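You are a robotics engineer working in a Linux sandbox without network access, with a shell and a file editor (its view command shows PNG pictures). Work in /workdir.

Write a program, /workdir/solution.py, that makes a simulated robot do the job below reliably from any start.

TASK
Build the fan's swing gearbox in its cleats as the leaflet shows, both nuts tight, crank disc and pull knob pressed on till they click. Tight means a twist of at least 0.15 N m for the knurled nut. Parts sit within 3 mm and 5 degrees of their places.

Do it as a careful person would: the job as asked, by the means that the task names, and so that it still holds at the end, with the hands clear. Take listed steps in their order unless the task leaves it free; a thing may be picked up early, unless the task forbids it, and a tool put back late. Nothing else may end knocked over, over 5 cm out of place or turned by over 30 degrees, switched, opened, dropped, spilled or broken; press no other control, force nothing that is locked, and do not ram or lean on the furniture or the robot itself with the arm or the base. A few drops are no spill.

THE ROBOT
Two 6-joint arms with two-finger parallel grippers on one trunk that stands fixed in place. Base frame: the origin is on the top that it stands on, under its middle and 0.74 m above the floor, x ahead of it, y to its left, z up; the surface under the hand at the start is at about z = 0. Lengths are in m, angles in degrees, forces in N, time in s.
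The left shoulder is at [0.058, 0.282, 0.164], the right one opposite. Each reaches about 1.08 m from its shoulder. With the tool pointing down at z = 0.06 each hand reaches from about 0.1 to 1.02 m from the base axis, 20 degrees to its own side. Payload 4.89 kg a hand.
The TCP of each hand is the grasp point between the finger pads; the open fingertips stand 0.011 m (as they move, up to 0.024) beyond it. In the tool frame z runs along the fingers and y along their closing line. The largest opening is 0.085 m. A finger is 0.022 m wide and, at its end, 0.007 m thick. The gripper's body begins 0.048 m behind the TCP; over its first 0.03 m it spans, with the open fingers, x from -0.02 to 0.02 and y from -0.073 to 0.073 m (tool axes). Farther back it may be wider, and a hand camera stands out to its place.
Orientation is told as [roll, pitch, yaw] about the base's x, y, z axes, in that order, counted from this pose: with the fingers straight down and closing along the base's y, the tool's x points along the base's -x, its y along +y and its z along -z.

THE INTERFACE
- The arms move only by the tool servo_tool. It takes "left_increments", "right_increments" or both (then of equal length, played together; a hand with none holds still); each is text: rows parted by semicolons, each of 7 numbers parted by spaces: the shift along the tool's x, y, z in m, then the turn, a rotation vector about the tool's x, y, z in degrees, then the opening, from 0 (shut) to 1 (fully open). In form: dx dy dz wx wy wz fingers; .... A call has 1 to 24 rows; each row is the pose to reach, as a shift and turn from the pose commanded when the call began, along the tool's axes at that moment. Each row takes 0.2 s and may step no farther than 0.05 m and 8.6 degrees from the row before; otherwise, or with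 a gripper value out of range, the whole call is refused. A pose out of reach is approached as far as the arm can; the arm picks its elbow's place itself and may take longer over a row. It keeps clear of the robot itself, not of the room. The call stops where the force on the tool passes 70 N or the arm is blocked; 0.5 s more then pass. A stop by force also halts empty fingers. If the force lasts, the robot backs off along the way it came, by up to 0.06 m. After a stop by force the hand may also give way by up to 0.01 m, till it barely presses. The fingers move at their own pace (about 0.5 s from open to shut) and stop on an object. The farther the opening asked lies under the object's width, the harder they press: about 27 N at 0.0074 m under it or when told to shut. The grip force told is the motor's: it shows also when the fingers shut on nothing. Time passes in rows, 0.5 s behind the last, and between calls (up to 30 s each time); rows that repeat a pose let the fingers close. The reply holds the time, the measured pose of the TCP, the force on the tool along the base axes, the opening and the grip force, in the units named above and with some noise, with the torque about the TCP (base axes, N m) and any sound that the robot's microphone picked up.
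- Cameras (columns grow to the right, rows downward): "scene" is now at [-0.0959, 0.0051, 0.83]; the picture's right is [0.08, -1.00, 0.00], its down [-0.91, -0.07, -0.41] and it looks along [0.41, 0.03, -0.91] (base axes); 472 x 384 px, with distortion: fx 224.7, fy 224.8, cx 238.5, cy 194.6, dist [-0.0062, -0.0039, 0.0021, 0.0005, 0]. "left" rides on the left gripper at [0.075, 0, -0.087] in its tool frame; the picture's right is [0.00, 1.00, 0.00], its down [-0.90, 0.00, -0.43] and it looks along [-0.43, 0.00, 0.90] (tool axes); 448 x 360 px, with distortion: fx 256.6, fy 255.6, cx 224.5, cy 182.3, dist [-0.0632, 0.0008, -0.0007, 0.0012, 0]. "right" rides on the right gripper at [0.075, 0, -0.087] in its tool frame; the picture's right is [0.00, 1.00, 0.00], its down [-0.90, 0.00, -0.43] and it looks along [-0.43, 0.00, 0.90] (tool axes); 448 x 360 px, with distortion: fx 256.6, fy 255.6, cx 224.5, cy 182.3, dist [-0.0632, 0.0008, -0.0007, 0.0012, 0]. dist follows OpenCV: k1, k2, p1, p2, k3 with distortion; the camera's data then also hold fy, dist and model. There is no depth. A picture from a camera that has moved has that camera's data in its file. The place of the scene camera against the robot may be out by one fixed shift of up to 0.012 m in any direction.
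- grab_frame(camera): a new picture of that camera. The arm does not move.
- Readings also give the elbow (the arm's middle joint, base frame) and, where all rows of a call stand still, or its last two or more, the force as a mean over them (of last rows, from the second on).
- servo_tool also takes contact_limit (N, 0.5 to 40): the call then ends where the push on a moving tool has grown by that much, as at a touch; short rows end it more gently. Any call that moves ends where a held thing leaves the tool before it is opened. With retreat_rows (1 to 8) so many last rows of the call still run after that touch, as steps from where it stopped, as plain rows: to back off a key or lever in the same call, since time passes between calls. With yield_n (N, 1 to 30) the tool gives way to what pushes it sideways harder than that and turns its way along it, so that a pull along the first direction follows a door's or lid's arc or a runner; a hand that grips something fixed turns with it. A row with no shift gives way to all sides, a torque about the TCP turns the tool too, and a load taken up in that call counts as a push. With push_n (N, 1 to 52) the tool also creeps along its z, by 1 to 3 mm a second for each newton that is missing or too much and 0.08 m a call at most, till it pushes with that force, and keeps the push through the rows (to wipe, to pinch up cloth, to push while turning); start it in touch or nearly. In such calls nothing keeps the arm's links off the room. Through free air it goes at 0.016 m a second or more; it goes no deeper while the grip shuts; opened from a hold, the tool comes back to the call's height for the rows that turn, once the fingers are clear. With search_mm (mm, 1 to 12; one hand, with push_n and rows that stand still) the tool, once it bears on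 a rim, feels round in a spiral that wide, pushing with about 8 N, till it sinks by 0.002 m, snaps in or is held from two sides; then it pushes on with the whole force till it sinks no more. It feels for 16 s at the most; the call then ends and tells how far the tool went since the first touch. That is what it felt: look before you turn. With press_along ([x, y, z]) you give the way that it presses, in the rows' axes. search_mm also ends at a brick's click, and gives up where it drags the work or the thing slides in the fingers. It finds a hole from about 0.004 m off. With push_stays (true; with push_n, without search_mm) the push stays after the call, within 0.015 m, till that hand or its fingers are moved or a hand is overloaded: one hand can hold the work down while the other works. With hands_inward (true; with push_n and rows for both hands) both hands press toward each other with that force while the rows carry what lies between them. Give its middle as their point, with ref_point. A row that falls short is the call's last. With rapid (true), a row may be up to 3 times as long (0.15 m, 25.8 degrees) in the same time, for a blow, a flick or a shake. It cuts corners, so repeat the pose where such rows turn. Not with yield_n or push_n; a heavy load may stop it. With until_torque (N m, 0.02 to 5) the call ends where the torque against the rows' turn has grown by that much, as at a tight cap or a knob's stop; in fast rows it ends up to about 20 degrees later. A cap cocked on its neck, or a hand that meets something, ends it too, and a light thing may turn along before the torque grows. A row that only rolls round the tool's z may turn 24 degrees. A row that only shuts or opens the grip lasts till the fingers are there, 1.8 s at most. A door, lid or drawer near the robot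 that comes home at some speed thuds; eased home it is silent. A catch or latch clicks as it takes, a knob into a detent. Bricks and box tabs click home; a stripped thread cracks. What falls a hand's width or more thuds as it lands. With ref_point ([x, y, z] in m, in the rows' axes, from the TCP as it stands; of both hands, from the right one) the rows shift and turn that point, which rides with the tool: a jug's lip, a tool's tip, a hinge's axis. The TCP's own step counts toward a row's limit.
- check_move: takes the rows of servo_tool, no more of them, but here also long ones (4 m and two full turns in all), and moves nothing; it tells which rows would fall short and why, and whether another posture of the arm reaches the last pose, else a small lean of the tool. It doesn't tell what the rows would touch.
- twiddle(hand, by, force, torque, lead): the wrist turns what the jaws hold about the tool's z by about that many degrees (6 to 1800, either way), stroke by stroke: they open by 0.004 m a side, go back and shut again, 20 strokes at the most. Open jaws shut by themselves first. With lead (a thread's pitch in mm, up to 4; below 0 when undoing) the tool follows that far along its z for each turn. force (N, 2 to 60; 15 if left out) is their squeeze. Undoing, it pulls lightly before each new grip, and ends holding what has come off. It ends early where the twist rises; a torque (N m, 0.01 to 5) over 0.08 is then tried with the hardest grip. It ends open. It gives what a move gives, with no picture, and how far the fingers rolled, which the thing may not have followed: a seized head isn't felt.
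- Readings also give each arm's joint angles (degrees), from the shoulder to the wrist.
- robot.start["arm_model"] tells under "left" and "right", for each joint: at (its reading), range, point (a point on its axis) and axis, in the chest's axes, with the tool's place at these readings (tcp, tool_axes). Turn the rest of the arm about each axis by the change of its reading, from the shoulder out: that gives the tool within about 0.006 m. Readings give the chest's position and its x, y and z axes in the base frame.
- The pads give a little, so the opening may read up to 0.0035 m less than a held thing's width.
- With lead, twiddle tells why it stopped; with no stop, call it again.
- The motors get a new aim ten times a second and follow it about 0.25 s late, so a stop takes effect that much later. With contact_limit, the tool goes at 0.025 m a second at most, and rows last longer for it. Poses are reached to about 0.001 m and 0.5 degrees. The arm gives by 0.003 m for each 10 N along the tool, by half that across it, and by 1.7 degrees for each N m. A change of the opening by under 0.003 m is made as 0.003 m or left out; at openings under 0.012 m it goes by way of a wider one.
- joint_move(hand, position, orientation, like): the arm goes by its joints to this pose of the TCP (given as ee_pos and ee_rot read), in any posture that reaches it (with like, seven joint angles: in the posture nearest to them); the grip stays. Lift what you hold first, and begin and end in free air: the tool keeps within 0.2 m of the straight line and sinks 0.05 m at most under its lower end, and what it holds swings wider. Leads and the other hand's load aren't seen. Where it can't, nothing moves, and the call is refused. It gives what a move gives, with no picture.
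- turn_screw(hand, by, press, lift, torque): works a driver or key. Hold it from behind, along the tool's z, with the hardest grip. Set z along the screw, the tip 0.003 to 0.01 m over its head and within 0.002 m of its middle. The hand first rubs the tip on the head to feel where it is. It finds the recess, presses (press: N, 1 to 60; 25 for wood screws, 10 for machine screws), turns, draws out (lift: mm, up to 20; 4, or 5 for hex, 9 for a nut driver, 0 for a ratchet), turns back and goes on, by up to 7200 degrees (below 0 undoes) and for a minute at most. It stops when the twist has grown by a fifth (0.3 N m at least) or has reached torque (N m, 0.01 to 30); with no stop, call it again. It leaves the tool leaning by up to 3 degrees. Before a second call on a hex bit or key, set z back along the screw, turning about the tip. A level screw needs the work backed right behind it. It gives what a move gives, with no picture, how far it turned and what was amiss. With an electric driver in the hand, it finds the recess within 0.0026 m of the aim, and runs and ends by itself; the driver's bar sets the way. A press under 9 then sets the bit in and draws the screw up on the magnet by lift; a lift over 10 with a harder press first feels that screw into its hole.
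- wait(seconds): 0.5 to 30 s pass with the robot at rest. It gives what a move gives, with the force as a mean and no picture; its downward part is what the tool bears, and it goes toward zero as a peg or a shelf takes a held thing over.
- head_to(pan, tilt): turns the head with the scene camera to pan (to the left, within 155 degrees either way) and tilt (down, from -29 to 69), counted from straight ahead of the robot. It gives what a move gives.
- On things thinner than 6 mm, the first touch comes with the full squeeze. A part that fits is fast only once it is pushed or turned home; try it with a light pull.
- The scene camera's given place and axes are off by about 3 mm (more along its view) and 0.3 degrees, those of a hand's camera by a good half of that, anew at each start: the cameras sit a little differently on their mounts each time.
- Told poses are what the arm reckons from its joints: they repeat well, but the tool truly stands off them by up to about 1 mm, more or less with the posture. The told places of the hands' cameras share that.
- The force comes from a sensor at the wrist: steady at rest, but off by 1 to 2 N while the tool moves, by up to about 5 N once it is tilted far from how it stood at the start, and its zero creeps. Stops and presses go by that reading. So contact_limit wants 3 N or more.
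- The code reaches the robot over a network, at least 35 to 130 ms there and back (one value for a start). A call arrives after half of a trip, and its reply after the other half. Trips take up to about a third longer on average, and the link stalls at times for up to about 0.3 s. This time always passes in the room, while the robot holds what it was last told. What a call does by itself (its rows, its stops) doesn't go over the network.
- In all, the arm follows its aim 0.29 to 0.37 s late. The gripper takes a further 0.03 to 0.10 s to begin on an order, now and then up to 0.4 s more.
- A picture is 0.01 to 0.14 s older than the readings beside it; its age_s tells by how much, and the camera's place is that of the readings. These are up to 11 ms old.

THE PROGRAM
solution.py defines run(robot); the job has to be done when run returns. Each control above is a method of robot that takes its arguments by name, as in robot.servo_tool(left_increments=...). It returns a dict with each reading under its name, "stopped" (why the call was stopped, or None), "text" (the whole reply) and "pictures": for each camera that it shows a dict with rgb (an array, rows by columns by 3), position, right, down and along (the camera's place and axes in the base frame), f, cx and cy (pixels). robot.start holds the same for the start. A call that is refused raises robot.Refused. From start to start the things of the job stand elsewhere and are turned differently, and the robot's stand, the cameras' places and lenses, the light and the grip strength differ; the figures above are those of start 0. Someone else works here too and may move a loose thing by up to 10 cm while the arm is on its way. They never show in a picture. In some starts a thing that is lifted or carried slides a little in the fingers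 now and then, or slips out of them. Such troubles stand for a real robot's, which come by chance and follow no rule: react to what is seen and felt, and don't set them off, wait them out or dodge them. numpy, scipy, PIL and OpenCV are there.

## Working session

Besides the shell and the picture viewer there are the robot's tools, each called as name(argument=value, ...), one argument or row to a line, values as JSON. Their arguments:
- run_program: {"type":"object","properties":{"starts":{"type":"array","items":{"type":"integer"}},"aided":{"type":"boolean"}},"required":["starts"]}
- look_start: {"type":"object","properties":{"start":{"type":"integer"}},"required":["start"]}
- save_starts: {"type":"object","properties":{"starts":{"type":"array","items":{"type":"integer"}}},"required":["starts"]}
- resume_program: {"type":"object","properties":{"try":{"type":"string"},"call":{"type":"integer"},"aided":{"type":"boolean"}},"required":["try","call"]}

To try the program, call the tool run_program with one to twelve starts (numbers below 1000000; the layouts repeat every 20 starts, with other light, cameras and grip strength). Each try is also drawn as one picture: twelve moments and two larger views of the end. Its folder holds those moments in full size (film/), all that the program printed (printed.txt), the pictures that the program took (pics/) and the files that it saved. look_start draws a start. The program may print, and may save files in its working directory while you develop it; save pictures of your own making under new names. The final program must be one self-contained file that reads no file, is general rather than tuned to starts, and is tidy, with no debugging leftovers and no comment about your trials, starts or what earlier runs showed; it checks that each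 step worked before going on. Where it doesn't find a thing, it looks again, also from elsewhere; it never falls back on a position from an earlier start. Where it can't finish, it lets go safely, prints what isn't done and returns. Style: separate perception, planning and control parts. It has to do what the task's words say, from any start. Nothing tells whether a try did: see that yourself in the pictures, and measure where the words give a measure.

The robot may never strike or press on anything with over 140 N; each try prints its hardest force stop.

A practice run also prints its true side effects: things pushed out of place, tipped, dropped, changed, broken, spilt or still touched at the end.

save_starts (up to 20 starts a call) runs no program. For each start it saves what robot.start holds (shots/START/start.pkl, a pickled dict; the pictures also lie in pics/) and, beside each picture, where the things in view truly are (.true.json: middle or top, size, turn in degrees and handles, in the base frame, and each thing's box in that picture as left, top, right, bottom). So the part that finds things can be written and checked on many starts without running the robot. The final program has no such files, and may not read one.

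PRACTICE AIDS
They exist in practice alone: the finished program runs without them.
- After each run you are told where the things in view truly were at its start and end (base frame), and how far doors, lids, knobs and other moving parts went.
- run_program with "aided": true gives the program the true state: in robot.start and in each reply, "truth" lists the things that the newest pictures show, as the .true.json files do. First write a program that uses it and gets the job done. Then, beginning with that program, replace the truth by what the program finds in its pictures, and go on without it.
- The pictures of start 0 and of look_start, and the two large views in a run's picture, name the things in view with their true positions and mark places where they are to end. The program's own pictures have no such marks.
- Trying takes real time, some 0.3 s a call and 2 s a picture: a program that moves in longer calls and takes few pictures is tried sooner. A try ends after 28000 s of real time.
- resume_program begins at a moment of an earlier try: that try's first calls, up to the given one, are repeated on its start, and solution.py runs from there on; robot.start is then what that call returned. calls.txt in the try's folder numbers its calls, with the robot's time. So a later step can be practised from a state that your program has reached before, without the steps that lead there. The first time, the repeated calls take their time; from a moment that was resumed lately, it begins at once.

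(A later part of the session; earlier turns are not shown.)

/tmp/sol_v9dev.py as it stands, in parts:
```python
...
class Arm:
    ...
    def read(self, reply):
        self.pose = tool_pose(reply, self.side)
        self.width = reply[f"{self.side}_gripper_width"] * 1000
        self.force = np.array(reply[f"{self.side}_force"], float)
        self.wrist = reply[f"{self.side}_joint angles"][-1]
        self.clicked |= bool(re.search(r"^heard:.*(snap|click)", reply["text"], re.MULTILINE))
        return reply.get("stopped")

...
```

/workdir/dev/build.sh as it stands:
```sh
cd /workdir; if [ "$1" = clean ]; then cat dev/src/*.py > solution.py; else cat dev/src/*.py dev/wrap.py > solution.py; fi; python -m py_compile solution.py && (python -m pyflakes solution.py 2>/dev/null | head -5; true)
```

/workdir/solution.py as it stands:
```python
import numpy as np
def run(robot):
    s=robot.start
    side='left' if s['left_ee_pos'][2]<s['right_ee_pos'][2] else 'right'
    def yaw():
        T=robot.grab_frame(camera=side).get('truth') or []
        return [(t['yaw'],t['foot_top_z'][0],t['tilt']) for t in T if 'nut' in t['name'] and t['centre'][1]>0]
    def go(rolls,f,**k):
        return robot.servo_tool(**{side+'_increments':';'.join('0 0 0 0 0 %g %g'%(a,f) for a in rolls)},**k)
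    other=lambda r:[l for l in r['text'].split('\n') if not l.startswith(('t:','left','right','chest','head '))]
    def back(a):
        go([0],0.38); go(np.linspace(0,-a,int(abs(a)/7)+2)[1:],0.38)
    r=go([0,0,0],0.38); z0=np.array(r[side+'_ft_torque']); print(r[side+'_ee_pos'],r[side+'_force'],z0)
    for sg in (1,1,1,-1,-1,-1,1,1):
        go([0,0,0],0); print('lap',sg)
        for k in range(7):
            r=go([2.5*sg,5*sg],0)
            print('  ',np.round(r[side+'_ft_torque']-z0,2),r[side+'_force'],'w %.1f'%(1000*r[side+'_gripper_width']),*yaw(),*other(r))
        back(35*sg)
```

```bash
cd /workdir; grep -ho "at about [0-9.]* N m" runs/0[0-3]*/log.txt | sort | uniq -c; grep -h "torque asked for" runs/0[0-3]*/log.txt | wc -l; grep -h twiddle runs/0[23]*/log.txt | grep -o "stopped: [a-z ,]*" | sort | uniq -c; grep -h "heard" runs/03[1-3]*/log.txt | grep -o "heard[^']*" | sed 's/[0-9.]\+//g' | sort | uniq -c; cat dev/src/3_perception.py
```

```text
      3 at about 0.23 N m
      3 at about 0.24 N m
194
      1 stopped: it has come off its thread and is still held
      6 stopped: it turns too hard, or the strokes slip, at about 
    176 stopped: the twist at the wrist rose to the torque asked for
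     58 heard: snap
      1 heard: thud, thud
# ======================================================================================================================
# Perception
# ======================================================================================================================

EDGE_NOISE = 0.6  # pixels


class Camera:
    """A hand camera: its lens, and its mount on the tool, as told and as calibrated."""

    def __init__(self, picture, tool):
        self.focal = np.array([picture["f"], picture.get("fy", picture["f"])])
        self.centre = np.array([picture["cx"], picture["cy"]])
        self.distortion = np.array(picture.get("dist", np.zeros(5)), float)
        self.told = self.mount = tool.inverse() @ Pose(self.axes(picture), np.array(picture["position"]) * 1000)

    @staticmethod
    def axes(picture):
        told = np.column_stack([picture[axis] for axis in ("right", "down", "along")])
        return Rotation.from_matrix(told).as_matrix()

    def pixels(self, points):
        """Where points of the camera's frame show; those far out of sight come to lie off the picture."""
        x, y = (np.clip(points[..., k] / np.maximum(points[..., 2], 1e-3), -1.3, 1.3) for k in (0, 1))
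        k1, k2, p1, p2, k3 = self.distortion
        r2 = x * x + y * y
        radial = 1 + r2 * (k1 + r2 * (k2 + r2 * k3))
        bent = [x * radial + 2 * p1 * x * y + p2 * (r2 + 2 * x * x),
                y * radial + p1 * (r2 + 2 * y * y) + 2 * p2 * x * y]
        return np.stack(bent, axis=-1) * self.focal + self.centre


def sample(image, pixels, interpolation=cv2.INTER_LINEAR):
    """The image's values at a two-way table of pixels; zero off the picture."""
    if not pixels.size:
        return np.zeros(pixels.shape[:2] + image.shape[2:], np.float32)
    return np.concatenate([cv2.remap(image, pixels[first:first + 30000].astype(np.float32), None, interpolation)
                           for first in range(0, len(pixels), 30000)])


class View:
    """One picture of a hand camera, with its colours told against the blue that it shows at the board's spots."""

    def __init__(self, picture, camera, tcp, opening, board):
        self.camera = camera
        self.tool = Pose(camera.axes(picture) @ camera.told.R.T, tcp)
        self.size = picture["rgb"].shape[:2]
        self.clear = 1 - self.covered(Body(gripper(opening), self.tool))
        self.clear[[0, 1, -2, -1]] = self.clear[:, [0, 1, -2, -1]] = 0

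        rgb = np.asarray(picture["rgb"], np.float32)
        self.shades = 6.5 * np.log(cv2.GaussianBlur(rgb, (0, 0), 0.5) + 20)
        logs = np.log(cv2.GaussianBlur(rgb, (0, 0), 0.8) + 8)
        pixels = self.pixels(board)[None]
        tones = sample(logs, pixels)[sample(self.clear, pixels) > 0.99]
        tones = tones if len(tones) > 20 else logs[self.clear > 0]
        blueness = tones[:, 2] - tones[:, 0]
        tones = tones[blueness > np.percentile(blueness, 90) - 0.17]
        red, green, blue = np.moveaxis(logs - np.median(tones, axis=0), -1, 0)
        self.colours = np.dstack([(red + green + blue) / 3, red - green, (red + green) / 2 - blue]).astype(np.float32)
        self.not_board = np.clip(self.colours[..., 1:] @ np.float32([4.2, 7.1]) - 1.15, 0, 1)
        self._likeness = {}

    @property
    def pose(self):
        return self.tool @ self.camera.mount

    def pixels(self, points):
        return self.camera.pixels(self.pose.inverse()(points))

    def covered(self, *bodies, margin=0):
        """For each pixel, 1 if it shows one of the bodies or lies within so many pixels of that, else 0."""
        mask = np.zeros(self.size, np.uint8)
        for body in bodies:
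            for solid in body.shape.solids:
                corners = np.round(self.pixels(body.pose(solid.corners))).astype(np.int32)
                cv2.fillConvexPoly(mask, cv2.convexHull(corners), 1)
        return cv2.dilate(mask, np.ones((2 * margin + 1,) * 2, np.uint8)).astype(np.float32)

    @cached_property
    def streaks(self):
        """For each pixel, how much the brightness about it strays from that of a wider patch."""
        bright = self.colours[..., 0].copy()
        return cv2.GaussianBlur(np.abs(bright - cv2.medianBlur(cv2.medianBlur(bright, 5), 5)), (0, 0), 1.2)

    def likeness(self, colour):
        """For each pixel, from 0 to 1, how much it looks like a colour. Its later tones count less."""
        if colour not in self._likeness:
            bright, red, yellow = np.moveaxis(self.colours, -1, 0)
            tones = [np.exp(-0.5 * (((red - r) / (0.04 + 0.13 * r)) ** 2 + ((yellow - y) / (0.06 + 0.15 * y)) ** 2
                                    + ((bright - np.clip(bright, dark, light)) / 0.15) ** 2)) * (0.6 if k else 1)
                     for k, (r, y, dark, light) in enumerate(colour)]
            alike = np.max(tones, axis=0) * self.not_board
            if colour is STEEL:  # It mirrors the board, so that little but its streaks sets it off.
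                alike = np.maximum(alike, np.clip(self.streaks * 25 - 0.3, 0, 0.8) * (yellow < 0.35))
            self._likeness[colour] = (alike * self.clear).astype(np.float32)
        return self._likeness[colour]


def evidence(views, colour, bodies):
    """For each view's pixels, how much they speak for a thing of that colour, beyond what is usual on the bodies.

    Steel has the case's colour, so it is told by its streaks alone.
    """
    alike = [np.minimum(view.streaks * 10, 1) if colour is STEEL else view.likeness(colour) for view in views]
    usual = [np.full(view.size, 0.25, np.float32) for view in views]
    for body in bodies:
        masks = [view.covered(body, margin=1) * view.clear > 0 for view in views]
        level = np.median(np.concatenate([[0], *(image[mask] for image, mask in zip(alike, masks))]))
        for image, mask in zip(usual, masks):
            image[mask] = np.maximum(image[mask], level + 0.1)
    return [np.clip(image - level, -0.3, 0.4) * view.clear for view, image, level in zip(views, alike, usual)]


def colour_share(views, colour, points):
    """For each row of points, how well they show the colour in the views that see them."""
    pixels = [view.pixels(points) for view in views]
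    seen = sum(sample(view.clear, at) for view, at in zip(views, pixels))
    alike = sum(sample(view.likeness(colour), at) for view, at in zip(views, pixels))
    return (alike / np.maximum(seen, min(len(views), 1.5))).mean(axis=1)


def bare_share(views, points):
    """For each row of points, the share that lies in free air: some view sees the board through them."""
    bare = [sample((1 - view.not_board) * view.clear, view.pixels(points)) for view in views]
    return np.max(bare, axis=0).mean(axis=1)


def silhouette_share(views, colour, body, others):
    """How well the body's silhouette agrees with what is not bare board around it.

    Before the other bodies nothing can be told; there it agrees middlingly.
    """
    both, either = 2.0, 3.0
    for view in views:
        free, drawn = view.clear * (1 - view.covered(*others, margin=2)), view.covered(body)
        window, shown = free * view.covered(body, margin=10), np.maximum(view.not_board, view.likeness(colour))
        untold = np.sum(drawn * (1 - free)) / 2
        both += np.sum(window * np.minimum(drawn, shown)) + untold * 2 / 3
        either += np.sum(window * np.maximum(drawn, shown)) + untold
    return both / either


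def in_sight(views, body):
    """Whether the views show about all of a body."""
    corners = body.pose(body.shape.corners)[None]
    return np.max([sample(view.clear, view.pixels(corners)) for view in views], axis=0).mean() > 0.9


def unlike_share(views, colour, points):
    """For each row of points, the share that some view shows in another colour."""
    unlike = [sample(view.clear - view.likeness(colour), view.pixels(points)) for view in views]
    return np.max(unlike, axis=0).mean(axis=1)


def distinct(shape, poses, others, count):
    """The first few of the poses that differ from each other and are in no other body's place."""
    chosen = []
    for pose in poses:
        if len(chosen) == count:
            break
        if all(gap(pose(shape.centre), other(shape.centre)) > 8 for other in chosen) \
                and not Body(shape, pose).overlaps(others):
            chosen.append(pose)
    return chosen


def search(views, shape, colour, spots, rests, others=()):
    """The likeliest poses of a shape on the board: filled with its colour and set off by the board all round.

    Each of the rests, which are poses at the origin, is tried at each of the spots.
    """
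    def merit(places, inside, around):
        return colour_share(views, colour, places[:, None] + inside) + bare_share(views, places[:, None] + around)

    for body in others:
        spots = spots[body.distance(spots + 3 * UP) > 0]
    found = []
    for rest in rests:
        inside, around = rest(shape.core), Body(shape, rest).surroundings()
        best = spots[colour_share(views, colour, spots[:, None] + inside[:5]) > 0.15]
        if len(best):
            best = best[np.argsort(-merit(best, inside[:12], around[:12]))[:200]]
            found += [(score, rest.shifted(spot)) for score, spot in zip(merit(best, inside, around), best)]
    found.sort(key=lambda entry: -entry[0])
    return distinct(shape, (pose for score, pose in found if score > 0.9), others, 3)


def search_perched(views, images, shape, others, level, sway, count=48, variations=24):
    """Poses of a shape on or against the other bodies, the likeliest first. `sway` tells about which axes it turns.

    The evidence in each view's image is summed over the shape's silhouette. The best of many guesses at random are
    improved side by side, by ever smaller variations.
    """
    def merit(axes, middles):
        points, core = (middles[:, None] + (points - shape.centre) @ axes.transpose(0, 2, 1)
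                        for points in (shape.facets[0], shape.core[:10]))
        normals, total = shape.facets[1] @ axes.transpose(0, 2, 1), 0.0
        inside = np.any([body.contains(core) for body in others] + [core[..., 2] < level], axis=0).mean(axis=1)
        for view, image in zip(views, images):
            rays = view.pose.p - points
            areas = np.maximum(np.sum(normals * rays, axis=2), 0) / np.sum(rays * rays, axis=2) ** 1.5
            values = sample(image + 0.1 * view.clear, view.pixels(points)) - 0.1 - inside[:, None] / 2
            total += np.sum(values * areas, axis=1)
        return total

    chance = np.random.default_rng(0)
    places = np.vstack([body.pose(body.shape.layer(1, shape.radius, int(body.shape.radius ** 2))) for body in others])
    places = places[places[:, 2] > level + 3]
    near = places[:, None] + (shape.core[:8] - shape.centre) / 4
    weights = [sample(image + 0.3 * view.clear, view.pixels(near)) for view, image in zip(views, images)]
    weights = np.exp(20 * np.mean(weights, axis=(0, 2)))
    axes = Rotation.from_rotvec(Rotation.random(4000, chance).as_rotvec() * sway).as_matrix()
    middles = chance.choice(places, 4000, p=weights / weights.sum())
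    best = np.argsort(-merit(axes, middles))[:count]
    for scale in np.geomspace(1, 0.1, 16):
        changes = chance.normal(0, scale, (count * variations, 6))
        changes[::variations] = 0
        axes = Rotation.from_rotvec(changes[:, :3] * 0.4 * sway).as_matrix() @ np.repeat(axes[best], variations, axis=0)
        middles = np.repeat(middles[best], variations, axis=0) + changes[:, 3:] * (2 + shape.radius / 10)
        merits = merit(axes, middles)
        best = merits.reshape(count, variations).argmax(axis=1) + variations * np.arange(count)
    poses = [Pose(axes[k], middles[k] - axes[k] @ shape.centre) for k in best[np.argsort(-merits[best])]]
    return [pose for pose in poses if not Body(shape, pose).overlaps(others)]


def seen_edges(view, body, others):
    """The body's edge samples that a view sees: points, pixels, the way across the edge, worth and vagueness."""
    eye = view.pose.p
    outline = body.shape.outline(body.pose.inverse()(eye))
    points = body.pose(outline[:, :3])
    pixels = view.pixels(points)
    along = view.pixels(points + outline[:, 3:6] @ body.pose.R.T) - pixels
    vague = np.hypot(EDGE_NOISE, outline[:, 6] * view.camera.focal[0] / np.linalg.norm(points - eye, axis=1))
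    seen = sample(view.clear, pixels[None])[0] > 0.99
    for other in others:
        if other is not body and seen.any():
            seen[seen] = ~other.hides(eye, points[seen])
    worth = np.minimum(np.linalg.norm(along[seen], axis=1), 1.0)
    return points[seen], pixels[seen], unit(along[seen])[:, ::-1] * [-1, 1], worth, vague[seen]


def slope(view, pixels, way):
    """How much the picture changes between the two sides of each pixel."""
    return np.linalg.norm(sample(view.shades, pixels + way) - sample(view.shades, pixels - way), axis=2)


def nearest_edges(view, pixels, across, reach):
    """Looks across from each pixel for the picture's edge: how far off it lies, and how clear it is."""
    steps = np.arange(-reach - 0.75, reach + 0.76, 0.25)
    lines = pixels[:, None] + steps[:, None] * across[:, None]
    along = across[:, None, ::-1] * [1, -1]
    profile = np.mean([sample(view.shades, lines + side * along, cv2.INTER_CUBIC) for side in (-0.8, 0, 0.8)], axis=0)
    change, steps = np.linalg.norm(profile[:, 4:] - profile[:, :-4], axis=2), steps[3:-3]
    before, at, after = change[:, :-2], change[:, 1:-1], change[:, 2:]
    merit = ((at >= before) & (at > after)) * np.sqrt(at) * np.exp(-0.5 * (steps / (0.6 * reach)) ** 2)
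    row, peak = np.arange(len(pixels)), merit.argmax(axis=1)
    before, at, after = before[row, peak], at[row, peak], after[row, peak]
    offset = steps[peak] + 0.125 * np.clip((before - after) / np.minimum(before - 2 * at + after, -1e-6), -1, 1)
    return offset, np.clip((at - 0.25) / 0.6, 0, 1) * (merit.max(axis=1) > 0)


def edge_support(views, body, others=()):
    """The share of the body's visible edges that the pictures bear out."""
    borne = total = 0.0
    for view in views:
        _, pixels, across, worth, vague = seen_edges(view, body, others)
        offset, clear = nearest_edges(view, pixels, across, 2.0)
        borne += np.sum(worth * clear * np.exp(-0.5 * (offset / vague) ** 2))
        total += worth.sum()
    return borne / max(total, 20)


def slide(views, body, shifts, others=()):
    """Shifts the body by that one of the shifts which lays most of its edges on the pictures' edges."""
    merit = np.zeros(len(shifts))
    for view in views:
        points, _, across, worth, vague = seen_edges(view, body, others)
        if len(points):
            pixels = view.pixels(shifts[:, None] + points)
< truncated lines 289-350 >
..., 0.3)
    cleats = Body(CLEATS, start)
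    fit(views, [cleats], spread, reaches=(8, 6, 4, 3), mount_spread=mount_spread)
    case = max((Body(CASE, cleats.pose @ placed(yaw=yaw)) for yaw in (0, 180)),
               key=lambda body: edge_support(views, body, [cleats]))
    fit(views, [case, cleats], spread, mount_spread=mount_spread)
    if edge_support(views, case, [cleats]) < 0.4:
        raise Unfinished("the case does not show clearly")
    return case.pose


class Seeker:
    """Seeks a part on the bench. One that was dropped may have toppled, or be perched on another thing."""

    def __init__(self, views, part, bench, dropped=False):
        self.views, self.part, self.shape, self.dropped = views, part, part.shape, dropped
        self.others, self.level, self.bench = bench.bodies(), bench.level, bench

    def support(self, body):
        return edge_support(self.views, body, self.others)

    def match(self, body):
        """How well the pictures bear a body out. Edges alone may not tell which side of a dropped part is up."""
        silhouette = silhouette_share(self.views, self.part.colour, body, self.others) if self.dropped else 0.0
        return self.support(body) + 1.5 * silhouette

    def rests(self):
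        """For each side that the part may lie on, its poses at the origin."""
        step = 15 if self.shape.radius < 25 else 7.5
        sides = [((0, 0), self.part.lookalike)]
        sides += [((x, y), 360 * (y < 180)) for x, y in self.part.topples if self.dropped]
        return [[self.shape.resting(turn(z=yaw) @ turn(*side)) for yaw in np.arange(0, max(period, 1), step)]
                for side, period in sides]

    def right_way_round(self, body, spread):
        """Settles between the turns that leave the part's outline much the same."""
        if self.part.period > self.part.lookalike:
            yaws = np.arange(0, 360, self.part.lookalike)
            body = max((Body(self.shape, body.pose @ placed(yaw=yaw)) for yaw in yaws), key=self.support)
            fit(self.views, [body], spread, self.others)
        return body

    def lying(self, rough):
        """The body that the pictures bear out best near a rough pose, at its height and on the same side."""
        turns = bool(self.part.period) or not rough.upright
        spread, shifts = (3, 3, 0.1, 0, 0, 10 * turns), grid(placed(), (-6, 6), (-6, 6), 1)
        yaws = np.arange(-2, 3) * min(8, 150 / self.shape.radius) if turns else [0]
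        bodies = [Body(self.shape, turned_about(rough(self.shape.centre), turn(z=yaw)) @ rough)
                  for yaw in (yaws if rough.upright else np.arange(0, 360, 15))]
        for body in bodies:
            fit(self.views, [slide(self.views, body, shifts, self.others)], spread, self.others)
        return self.right_way_round(max(bodies, key=self.match), spread if rough.upright else (3, 3, 0.1, 3, 3, 10))

    def on_cover(self):
        """The likeliest poses in which the part lies on the cover, by edges alone, since it may have its colour."""
        tops = [body.pose.at_height(body.top) for body in self.others if body.shape is COVER and body.pose.upright]
        bodies = [slide(self.views, Body(self.shape, rest.shifted(top.p)), grid(top, (-56, 56), (-26, 26), 2) - top.p)
                  for top in tops for rests in self.rests() for rest in rests]
        return [body.pose for body in sorted(bodies, key=self.support)[-4:]]

    def perched(self, guesses):
        """The body that the pictures bear out best on or against another thing, any way up.

        A fit may stick short of the truth, so the best ones are shaken and fitted anew.
        """
        shape, spread, chance = self.shape, (3, 3, 3, 10, 10, 10), np.random.default_rng(0)

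        def fitted(pose):
            body = Body(shape, self.part.most_upright(pose))
            for reaches in ((6, 5, 4, 3), (3, 2, 1.5, 1.5)):
                fit(self.views, [body], spread, self.others, reaches, placed(*body.centre))
            return self.rate(body, True)[0] - (not self.can_perch(body)) / 2, body

        images = evidence(self.views, self.part.colour, [] if shape is COVER else self.others)  # It may hide them.
        tumbled, standing = (search_perched(self.views, images, shape, self.others, self.level, sway)
                             for sway in (np.ones(3), UP))
        poses = dict.fromkeys([*guesses, *tumbled[:12], *distinct(shape, tumbled, [], 5), *standing[:4],
                               *self.on_cover()])
        found = [fitted(pose) for pose in poses]
        for rank, hard in [(0, 1), (1, 2), (2, 2), (0, 2)] * 9 if len(found) > 2 else []:
            body = sorted(found, key=lambda entry: -entry[0])[rank][1]
            shaken = turned_about(body.centre, turn(*chance.normal(0, hard * 180 / shape.radius, 3))) @ body.pose
            found.append(fitted(shaken.shifted(chance.normal(0, 2, 3))))
        return [self.right_way_round(max(found, key=lambda entry: entry[0])[1], spread)] if found else []

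    def can_perch(self, body):
        """Whether the body touches another without being in it or in the board, and is not mostly hidden."""
        skin = body.pose(self.shape.facets[0])
        seen, unhidden = (sum(len(seen_edges(view, body, others)[0]) for view in self.views)
                          for others in (self.others, []))
        return body.bottom > self.level - 1.5 and not body.overlaps(self.others) and seen > 0.55 * unhidden \
            and min(other.distance(skin).min() for other in self.others) < 3.5

    def rate(self, body, perched):
        """How well the pictures bear a body out, and whether that will do. In doubt it stands on the board."""
        colour, around = self.part.colour, body.surroundings()[None]
        edges, filled = self.support(body), colour_share(self.views, colour, body.core[None])[0]
        apart = (unlike_share(self.views, colour, around) if perched else bare_share(self.views, around))[0]
        if not in_sight(self.views, body) or body.overlaps(self.others):
            return 0.0, False
        old = self.bench.shown_before(body) if perched else 0.0
        sure = edges > (max(0.45, old + 0.22) if perched else 0.38) and filled > 0.3 and apart > 0.4
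        return self.match(body) + 0.3 * (filled + apart) - max(old, 0.15) * perched, sure

    def find(self, spots, guesses=(), perches=False, hint=False):
        """The part's body near one of the guessed poses, at one of the spots or, if asked, perched; or None.

        As a hint of where to look more closely, the least unlikely body will do.
        """
        poses = [pose for pose in guesses if not perches or Body(self.shape, pose).bottom < self.level + 0.5]
        for rests in self.rests():
            poses += search(self.views, self.shape, self.part.colour, spots, rests, self.others)
        found = [(body, *self.rate(body, False)) for body in map(self.lying, poses)]
        found += [(body, *self.rate(body, True)) for body in (self.perched(guesses) if perches else [])
                  if self.can_perch(body)]
        found = [(sure, merit, body) for body, merit, sure in found if sure or (hint and merit)]
        return max(found, key=lambda entry: entry[:2])[2] if found else None


def has_gone(views, part, body):
    """Whether the pictures show the bare board where the part was."""
    return bare_share(views, body.core[None])[0] > 0.5 and colour_share(views, part.colour, body.core[None])[0] < 0.25


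class Load:
    """A part in the fingers, as a picture shows it before it is lifted. Its poses are in the tool's frame.

    One camera cannot tell a slide along the fingers from one across them. What looks like a slide toward the tips is
    taken as such, since the part's weight draws it there; the opposite is taken as a slide mainly across.
    """
    SLIDES = np.vstack([np.outer(np.arange(7, 0, -0.2), (-1, 0, -0.4)), np.outer(np.arange(0, 14, 0.25), (0, 0, 1))])

    def __init__(self, view, step, grip, pose):
        self.step, self.shape, self.grip, self.slid = step, step.part.shape, grip, np.zeros(3)
        body = Body(self.shape, view.tool @ pose)
        fit([view], [body], (0.25, 0.1, 0, 0.7, 0.25, 0.2), frame=view.tool @ placed(*pose(grip.pads)))
        self.gripped = view.tool.inverse() @ body.pose
        face = np.vstack([self.shape.layer(-0.4, 0.4, 1500), self.shape.edges[:, :3]])
        self.face = self.gripped(face[~self.shape.hides(body.pose.inverse()(view.pose.p), face, -0.5)])
        self.pattern, self.shown = self.contrasts(view, self.slid[None])

    @property
    def pose(self):
        return self.gripped.shifted(self.slid)

    def contrasts(self, view, slides):
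        """For each slide in the fingers: the picture's contrast at the part's face, and where that is in sight."""
        points = view.tool(self.face + slides[:, None])
        pixels = view.pixels(points)
        way = 0.8 * unit(view.pixels(points + view.tool.R[:, 2]) - pixels)
        return np.tanh(slope(view, pixels, way) / 2), sample(view.clear, pixels) > 0.99

    def follow(self, view):
        """Measures how far the part has slid since, by the look that it had then. False if it is not recognised."""
        pattern, shown = self.contrasts(view, self.SLIDES)
        shown = shown & self.shown
        count = np.maximum(shown.sum(axis=1, keepdims=True), 1)
        then, now = (unit(shown * (values - np.sum(values * shown, axis=1, keepdims=True) / count))
                     for values in (self.pattern, pattern))
        match = np.sum(then * now, axis=1)
        best = np.argmax(match - 0.08 * (np.linalg.norm(self.SLIDES - self.slid, axis=1) > 2.5))
        if match[best] > 0.2:
            self.slid = self.SLIDES[best]
        return match[best] > 0.2


class Bench:
    """What is known to stand on the board, in the base frame as the working arm reckons it."""

    def __init__(self, pose):
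        self.cleats, self.case, self.cradle = Body(CLEATS, pose), Body(CASE, pose), None
        self.loose, self.fitted = {}, {}
        self.dropped = {}   # for each step whose part has fallen, about where that was
        self.missed = []    # the tool poses at which a part could not be gripped
        self.before = None  # the last pictures of the case with nothing astray on it, and its pose in them

    def bodies(self, without=None):
        known = [self.cleats, self.case, self.cradle, *self.loose.values(), *self.fitted.values()]
        return [body for body in known if body is not None and body is not without]

    @property
    def level(self):
        return self.cleats.pose.p[2]

    @property
    def top(self):
        """The height of the tallest thing, with an allowance for a dropped part that may lie on it."""
        return max(body.top for body in self.bodies()) + 25 * any(step not in self.fitted for step in self.dropped)

    def spots(self, spacing, margin=0.0):
        return grid(self.cleats.pose, *(np.add(span, (margin, -margin)) for span in (BOARD_X, BOARD_Y)), spacing)

    def seat(self, step):
        return self.case.pose @ step.seat

    def has_room(self, tool, elbow):
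        """Whether the hand and its wrist keep off the leaflet, and the elbow off the wall."""
        local = self.cleats.pose.inverse()
        _, y, z = (local @ tool)(np.vstack([hand(FULLY_OPEN).corners, WRIST])).T
        return np.all(y < BOARD_Y[1] + LEAFLET_SLOPE * z) and local(elbow)[0] > WALL_X + ELBOW_RADIUS

    def shift_to(self, pose):
        """Moves all that is known along with the cleats."""
        motion = pose @ self.cleats.pose.inverse()
        for body in self.bodies():
            body.pose = motion @ body.pose

    def is_lost(self, step):
        return step in self.dropped and step not in self.loose and step not in self.fitted

    def shown_before(self, body):
        """How well a body would have fitted the pictures from before a drop; if well, it is a feature of the case."""
        views, case = self.before
        return edge_support(views, Body(body.shape, case @ self.case.pose.inverse() @ body.pose), self.bodies())

    def is_near_seat(self, step):
        return step in self.loose and gap(self.loose[step].pose.p, self.seat(step).p) < 10

    def confirm(self, views, step):
        """Measures a loose part anew about where it was last seen. It is forgotten if it is not there."""
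        known = self.loose.pop(step)
        spots = grid(placed(*known.centre[:2], self.level), (-24, 24), (-24, 24), 2)
        body = Seeker(views, step.part, self, step in self.dropped).find(spots, [known.pose], step in self.dropped)
        if body:
            self.loose[step] = body
        return body

    def discover(self, views, lost=None):
        """Forgets the parts that have left their places, and searches the pictures for all that is missing.

        The bulkiest come first, since a small part's model may fit into a larger part of like colour. The part of the
        step that is `lost` is sought on top of the other things too, and a hint of it is kept.
        """
        self.loose = {step: body for step, body in self.loose.items() if not has_gone(views, step.part, body)}
        spots = self.spots(3)
        self.cradle = self.cradle or Seeker(views, WORM_CRADLE, self).find(spots)
        missing = [step for step in LEAFLET if step not in self.loose and step not in self.fitted]
        for step in sorted(missing, key=lambda step: -step.part.shape.bulk):
            guesses = [self.cradle.pose.shifted(8.8 * UP)] if step.part is WORM_SHAFT and self.cradle else []
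            body = Seeker(views, step.part, self, step in self.dropped).find(spots, guesses, step is lost, step is lost)
            if body:
                self.loose[step] = body

    def follow_case(self, views):
        """Measures the case anew, since it has some play in its cleats."""
        cover = [body for body in self.fitted.values() if body.shape is COVER]
        fit(views, [self.case, *cover], (0.7, 0.7, 0, 0, 0, 0.7), self.bodies(), reaches=(2, 1.5, 1.5))
        for step, body in self.fitted.items():
            body.pose = self.seat(step)

    def on_seat(self, views, step, fell):
        """The body of the step's part on or over its seat, or None. One that fell there has to show more clearly."""
        part, seat, others = step.part, self.seat(step), self.bodies()
        bodies = [Body(part.shape, seat) for _ in range(2)]
        slide(views, bodies[1], np.outer(np.arange(0, part.lead + 2, 0.5), UP), others)
        for body in bodies:
            fit(views, [body], (0.7, 0.7, 2, 1, 1, 5 if part.period else 0), others)
            body.pose = body.pose.at_height(max(body.pose.p[2], seat.p[2]))
        edges = [edge_support(views, body, others) for body in bodies]
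        body = bodies[int(edges[1] > edges[0] + 0.03)]
        coloured = colour_share(views, part.colour, body.core[None])[0] > 0.25
        return body if coloured and max(edges) > (0.55 if fell else 0.45 if part.colour in PALE else 0.3) else None
```

```bash
cd /workdir; sh dev/build.sh clean; wc -l solution.py; grep -nE "open\(|pickle|truth|INJECT|np\.load|imwrite|\.save\(|print\(" solution.py; python -c "import ast;ast.parse(open('solution.py').read())"; sed -n 1,310p solution.py
```

```text
1896 solution.py
908:        A fit may stick short of the truth, so the best ones are shaken and fitted anew.
1132:def footprint(points, spacing):
1142:    things = footprint(np.vstack([body.pose(body.shape.skin) for body in bench.bodies()]), 6)
1143:    over = KDTree((things[:, None] - footprint(load.pose(load.shape.skin) - load.centre, 12)).reshape(-1, 2))
1878:            print(f"{step.part.name}: fitted")
1894:            print(f"Stopped: {trouble}.")
1896:    print("Not done: " + ", ".join(left) + "." if left else "The gearbox is built.")
"""Builds the fan's swing gearbox in its cleats.

The hand cameras find the case and the loose parts by matching models of their shapes. Each part is taken, measured
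in the fingers, lowered onto its seat by touch and checked before the next one is fetched.

Lengths are in mm, angles in degrees and forces in N; only the calls to the robot use metres.
"""
import itertools
import re
from dataclasses import dataclass, replace
from functools import cached_property, lru_cache

import cv2
import numpy as np
from scipy.spatial import KDTree
from scipy.spatial.transform import Rotation


class Unfinished(Exception):
    """The job cannot go on; the message tells why."""


# ======================================================================================================================
# Geometry
# ======================================================================================================================

UP = np.array([0.0, 0.0, 1.0])
FINGERS_DOWN = np.diag([-1.0, 1.0, -1.0])


def turn(x=0.0, y=0.0, z=0.0):
    """The matrix of a rotation vector."""
    return Rotation.from_rotvec([x, y, z], degrees=True).as_matrix()


def rotation_vector(matrix):
    return Rotation.from_matrix(matrix).as_rotvec(degrees=True)


def wrapped(angle, period=360.0):
    return (angle + period / 2) % period - period / 2


def heading(angle):
    return np.array([np.cos(np.radians(angle)), np.sin(np.radians(angle)), 0.0])


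def bearing(vector):
    return np.degrees(np.arctan2(vector[1], vector[0]))


def unit(vectors):
    return vectors / np.maximum(np.linalg.norm(vectors, axis=-1, keepdims=True), 1e-9)


def lean_and_yaw(matrix):
    """Splits a rotation into a turn about z and, after it, a lean about a level axis."""
    axis = np.cross(UP, matrix[:, 2])
    lean = unit(axis + [1e-12, 0, 0]) * np.degrees(np.arctan2(np.linalg.norm(axis), matrix[2, 2]))
    return lean, bearing(turn(*lean).T @ matrix[:, 0])


@dataclass(frozen=True, eq=False)
class Pose:
    R: np.ndarray
    p: np.ndarray

    def __matmul__(self, other):
        return Pose(self.R @ other.R, self(other.p))

    def __call__(self, points):
        return np.asarray(points) @ self.R.T + self.p

    def inverse(self):
        return Pose(self.R.T, -self.R.T @ self.p)

    def shifted(self, offset):
        return Pose(self.R, self.p + offset)

    def at_height(self, z):
        return Pose(self.R, np.array([*self.p[:2], z]))

    def off(self, other):
        """By what shift and what angle it differs from another pose."""
        return np.linalg.norm(self.p - other.p), np.linalg.norm(rotation_vector(self.R @ other.R.T))

    @property
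    def yaw(self):
        return lean_and_yaw(self.R)[1]

    @property
    def tilt(self):
        return np.degrees(np.arccos(np.clip(self.R[2, 2], -1, 1)))

    @property
    def upright(self):
        return self.tilt < 15


def placed(x=0.0, y=0.0, z=0.0, yaw=0.0):
    return Pose(turn(z=yaw), np.array([x, y, z], float))


def turned_about(point, matrix):
    """The motion that turns things about a point."""
    return Pose(matrix, point - matrix @ point)


def tool_axes(yaw, lean=(0, 0, 0)):
    """The axes of a tool that points down, turned by yaw and then leant by a rotation vector."""
    return turn(*lean) @ turn(z=yaw) @ FINGERS_DOWN


def tool_yaw(pose):
    return lean_and_yaw(pose.R @ FINGERS_DOWN)[1]


def gap(a, b):
    """The level distance of two points."""
    return float(np.hypot(*(a[:2] - b[:2])))


def line_samples(a, b, spacing=1.5):
    """Points along a line, short of its ends, each with the line's direction."""
    a, b = np.asarray(a, float), np.asarray(b, float)
    count = max(1, int(np.linalg.norm(b - a) / spacing))
    return np.hstack([a + np.outer((np.arange(count) + 1) / (count + 1), b - a), np.tile(unit(b - a), (count, 1))])


def circle_samples(centre, radius, spacing=1.5):
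    angles = np.linspace(0, 2 * np.pi, max(12, int(2 * np.pi * radius / spacing)), endpoint=False)
    outward = np.column_stack([np.cos(angles), np.sin(angles), 0 * angles])
    return np.hstack([centre + radius * outward, np.cross(UP, outward)])


class Solid:
    """A convex outline drawn up from z0 to z1.

    `edges` names those that show in a picture: t(op), b(ottom), s(ides); `teeth` tells by how much they stray in and
    out. An edge sample is a point, a direction and that figure. A solid of no height is a mark on a face.
    """

    def __init__(self, outline, z0, z1, edges="tbs", radius=None, teeth=0.0):
        outline = np.asarray(outline, float)
        low, high = (np.column_stack([outline, np.full(len(outline), z)]) for z in (z0, z1))
        normals = np.vstack([unit(np.cross(np.roll(low, -1, 0) - low, UP)), UP, -UP])
        self.planes = np.column_stack([normals, np.sum(normals * np.vstack([low, high[0], low[0]]), axis=1)])
        self.corners = np.vstack([low, high])
        self.filled, self.teeth = z1 > z0, teeth
        self.barrel = (low.mean(0), high.mean(0), radius) if radius and "s" in edges else None
        rims = [rim for rim, letter in ((high, "t"), (low, "b")) if letter in edges]
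        if radius:
            samples = [circle_samples(rim.mean(0), radius) for rim in rims]
        else:
            samples = [line_samples(a, b) for rim in rims for a, b in zip(rim, np.roll(rim, -1, 0))]
            samples += [line_samples(a, b) for a, b in zip(low, high) if "s" in edges]
        self.edges = self.stack(samples)

    def stack(self, samples):
        return np.insert(np.vstack([np.empty((0, 6)), *samples]), 6, self.teeth, axis=1)

    def put(self, pose):
        """Moves the solid within its shape's frame."""
        normals = self.planes[:, :3] @ pose.R.T
        self.planes = np.column_stack([normals, self.planes[:, 3] + normals @ pose.p])
        self.corners = pose(self.corners)
        self.edges = np.hstack([pose(self.edges[:, :3]), self.edges[:, 3:6] @ pose.R.T, self.edges[:, 6:]])
        if self.barrel:
            self.barrel = (pose(self.barrel[0]), pose(self.barrel[1]), self.barrel[2])
        return self

    def silhouette(self, eye):
        """Edge samples along the two lines where a round side turns away from the eye."""
        low, high, radius = self.barrel
        axis = unit(high - low)
        toward = eye - low - axis * (axis @ (eye - low))
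        cos = min(1.0, radius / max(np.linalg.norm(toward), 1e-9))
        along, across = unit(toward) * cos, np.cross(axis, unit(toward)) * np.sqrt(1 - cos ** 2)
        return self.stack([line_samples(low + radius * out, high + radius * out)
                           for out in (along + across, along - across)])


def box(xs, ys, zs, edges="tbs"):
    (x0, x1), (y0, y1) = sorted(xs), sorted(ys)
    return Solid([(x0, y0), (x1, y0), (x1, y1), (x0, y1)], *sorted(zs), edges)


def cylinder(radius, zs, edges="tbs", at=(0, 0), teeth=0.0):
    return Solid(circle_samples([*at, 0], radius, radius * np.pi / 8.1)[:, :2], *zs, edges, radius, teeth)


def hole(radius, z, at=(0, 0)):
    return cylinder(radius, (z, z), "t", at)


class Shape:
    """A union of convex solids."""

    def __init__(self, *solids):
        self.solids = [solid for solid in solids if solid.filled]
        self.edges = np.vstack([solid.edges for solid in solids])
        self.planes = np.vstack([solid.planes for solid in self.solids])
        self.firsts = np.cumsum([0] + [len(solid.planes) for solid in self.solids[:-1]])
        self.corners = np.vstack([solid.corners for solid in self.solids])
        self.centre = (self.corners.min(0) + self.corners.max(0)) / 2
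        self.radius = np.linalg.norm(self.corners - self.centre, axis=1).max()
        self.bulk = np.ptp(self.corners, axis=0).prod()

    def distance(self, points):
        """About how far each point lies outside the shape; below zero inside it."""
        beyond = points @ self.planes[:, :3].T - self.planes[:, 3]
        return np.maximum.reduceat(beyond, self.firsts, axis=1).min(axis=1)

    def hides(self, eye, points, grown=-0.15):
        """Which points the shape hides from the eye."""
        beyond = points @ self.planes[:, :3].T - self.planes[:, 3] - grown
        rate = (eye - points) @ self.planes[:, :3].T
        crossing = -beyond / np.where(np.abs(rate) < 1e-9, 1e-9, rate)
        enter = np.maximum.reduceat(np.where(rate <= -1e-9, crossing, 0.0), self.firsts, axis=1)
        leave = np.minimum.reduceat(np.where(rate > -1e-9, crossing, 1.0), self.firsts, axis=1)
        return (leave > enter).any(axis=1)

    def outline(self, eye):
        """The edge samples that the eye sees."""
        samples = np.vstack([self.edges] + [solid.silhouette(eye) for solid in self.solids if solid.barrel])
        return samples[~self.hides(eye, samples[:, :3])]

    def layer(self, nearest, farthest, count):
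        """Evenly strewn points that lie between two distances outside the shape."""
        low, high = self.corners.min(0) - max(farthest, 0), self.corners.max(0) + max(farthest, 0)
        points = low + (high - low) * (np.outer(np.arange(1, 20000), [0.81917251, 0.67104361, 0.54970048]) % 1)
        distance = self.distance(points)
        return points[(distance >= nearest) & (distance <= farthest)][:count]

    def resting(self, matrix):
        """The pose in which it lies on the plane z = 0, so turned, with its middle over the origin."""
        return Pose(matrix, -np.array([*(matrix @ self.centre)[:2], (self.corners @ matrix[2]).min()]))

    @cached_property
    def core(self):
        return self.layer(-np.inf, -1.2, 50)

    @cached_property
    def shell(self):
        return self.layer(2.5, 5.0, 200)

    @cached_property
    def facets(self):
        """Points strewn evenly over the surface, and the way that it faces at each."""
        points = self.layer(0.1, 0.1 + self.radius / 15, 160)
        normals = unit(np.column_stack([self.distance(points + d) - self.distance(points - d) for d in np.eye(3) / 50]))
        return points - normals * self.distance(points)[:, None], normals

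    @cached_property
    def skin(self):
        return np.vstack([self.corners, self.edges[:, :3], self.layer(-0.5, 0.0, int(12 * self.radius))])


@dataclass(eq=False)
class Body:
    shape: Shape
    pose: Pose

    @property
    def centre(self):
        return self.pose(self.shape.centre)

    @property
    def top(self):
        return self.pose(self.shape.corners)[:, 2].max()

    @property
    def bottom(self):
        return self.pose(self.shape.corners)[:, 2].min()

    @property
    def core(self):
        return self.pose(self.shape.core)

    def distance(self, points):
        return self.shape.distance(self.pose.inverse()(points))

    def contains(self, points):
        inside = np.linalg.norm(points - self.centre, axis=-1) < self.shape.radius
        inside[inside] = self.distance(points[inside]) < 0
        return inside

    def overlaps(self, others):
        return any(other.contains(self.core).mean() > 0.15 for other in others if other is not self)

    def surroundings(self):
        """Points close beside the body, neither over nor under it."""
        points = self.pose(self.shape.shell)
        below = np.column_stack([points[:, :2], np.full(len(points), self.bottom - 5)])
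        return points[~self.hides(self.centre + 1e5 * UP, below, 2.0) & (points[:, 2] > self.bottom)][:60]

    def hides(self, eye, points, grown=-0.15):
        rays = unit(points - eye)
        near = np.linalg.norm(np.cross(rays, self.centre - eye), axis=1) < self.shape.radius + max(grown, 0)
        if near.any():
            local = self.pose.inverse()
            near[near] = self.shape.hides(local(eye), local(points[near]), grown)
        return near


# ======================================================================================================================
# Models of the kit, the workplace and the robot
#
# The case's frame lies under its middle on the board, x from the worm's end to the crank's. A part's frame lies under
# its middle, with the axes that it has when it is fitted.
```

```bash
cd /workdir; sed -n 285,355p dev/src/3_perception.py
```

```text
def fit(views, bodies, spread, others=(), reaches=(3, 2, 1.5, 1.5), frame=None, mount_spread=np.zeros(6)):
    """Moves the bodies, as one, till their edges lie on the pictures' edges.

    `spread` tells how far they may be off, in three shifts and three turns of the frame (the base's axes at the first
    body, unless given). With `mount_spread` the camera's mount is calibrated along with them.
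    """
    frame = frame or placed(*bodies[0].pose.p)
    starts, camera = [body.pose for body in bodies], views[0].camera
    spreads = np.concatenate([spread, mount_spread])
    mounted = camera.told.inverse() @ camera.mount
    change = np.concatenate([np.zeros(6), mounted.p, rotation_vector(mounted.R)])
    for reach in reaches:
        rows, offsets, trust = [], [], []
        for view, body in itertools.product(views, bodies):
            points, pixels, across, worth, vague = seen_edges(view, body, [*bodies, *others])
            offset, clear = nearest_edges(view, pixels, across, reach)
            pull = np.column_stack([np.sum((view.pixels(points + d) - view.pixels(points - d)) * across, axis=1)
                                    for d in np.eye(3) / 2])
            rows.append(np.hstack([sign * block @ pivot.R for sign, pivot in ((1, frame), (-1, view.pose))
                                   for block in (pull, np.radians(np.cross(points - pivot.p, pull)))]))
            offsets.append(offset)
            trust.append(2 * worth * clear * (EDGE_NOISE / vague) ** 2)
        rows, offsets, trust = np.vstack(rows) * spreads, np.concatenate(offsets), np.concatenate(trust)
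        step, so_far = np.zeros(12), change / np.where(spreads > 0, spreads, np.inf)
        for scale in (reach, reach / 2, reach / 4, reach / 5):
            weighted = rows.T * trust / (1 + ((offsets - rows @ step) / scale) ** 2)
            step = np.linalg.solve(weighted @ rows + np.eye(12), weighted @ offsets - so_far)
        change += step * spreads
        for body, start in zip(bodies, starts):
            body.pose = frame @ Pose(turn(*change[3:6]), change[:3]) @ frame.inverse() @ start
        if np.any(mount_spread):
            camera.mount = camera.told @ Pose(turn(*change[9:]), change[6:9])


def grid(frame, xs, ys, spacing):
    """Spots in a rectangle of a frame's x-y plane."""
    return frame([(x, y, 0.0) for x in np.arange(xs[0], xs[1] + 1e-6, spacing)
                  for y in np.arange(ys[0], ys[1] + 1e-6, spacing)])


def find_case(views):
    """The rough pose of the case, by its four cleats, or None."""
    spots = grid(placed(z=20), (80, 750), (-550, 550), 5)
    found = []
    for pose in search(views, CLEATS, WOOD, spots, [placed(yaw=yaw) for yaw in range(0, 180, 6)]):
        cleats = Body(CLEATS, pose)
        fit(views, [cleats], (9, 9, 5, 0, 0, 5), reaches=(5, 4, 3, 2, 1.5))
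        found.append((edge_support(views, cleats), cleats.pose))
    support, pose = max(found, key=lambda entry: entry[0], default=(0, None))
    return pose if support > 0.35 else None


def calibrate(views, rough, board_height=None):
    """Calibrates a hand camera on the empty case in its cleats, and gives their pose."""
    start = rough if board_height is None else rough.at_height(board_height)
    spread, mount_spread = (9, 9, 9 if board_height is None else 0, 0, 0, 5), (2, 2, 3, 0.3, 0.3, 0.3)
    cleats = Body(CLEATS, start)
    fit(views, [cleats], spread, reaches=(8, 6, 4, 3), mount_spread=mount_spread)
    case = max((Body(CASE, cleats.pose @ placed(yaw=yaw)) for yaw in (0, 180)),
               key=lambda body: edge_support(views, body, [cleats]))
    fit(views, [case, cleats], spread, mount_spread=mount_spread)
    if edge_support(views, case, [cleats]) < 0.4:
        raise Unfinished("the case does not show clearly")
    return case.pose


class Seeker:
    """Seeks a part on the bench. One that was dropped may have toppled, or be perched on another thing."""
```

```bash
cd /workdir; sed -i 's/A fit may stick short of the truth, so/A fit may stick short of the right pose, so/' dev/src/3_perception.py; sh dev/build.sh clean; cp solution.py dev/final_v9.py; awk 'length>120' solution.py; md5sum solution.py
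```

```text
30decd5000a2bc686c2a714350a44253  solution.py
```

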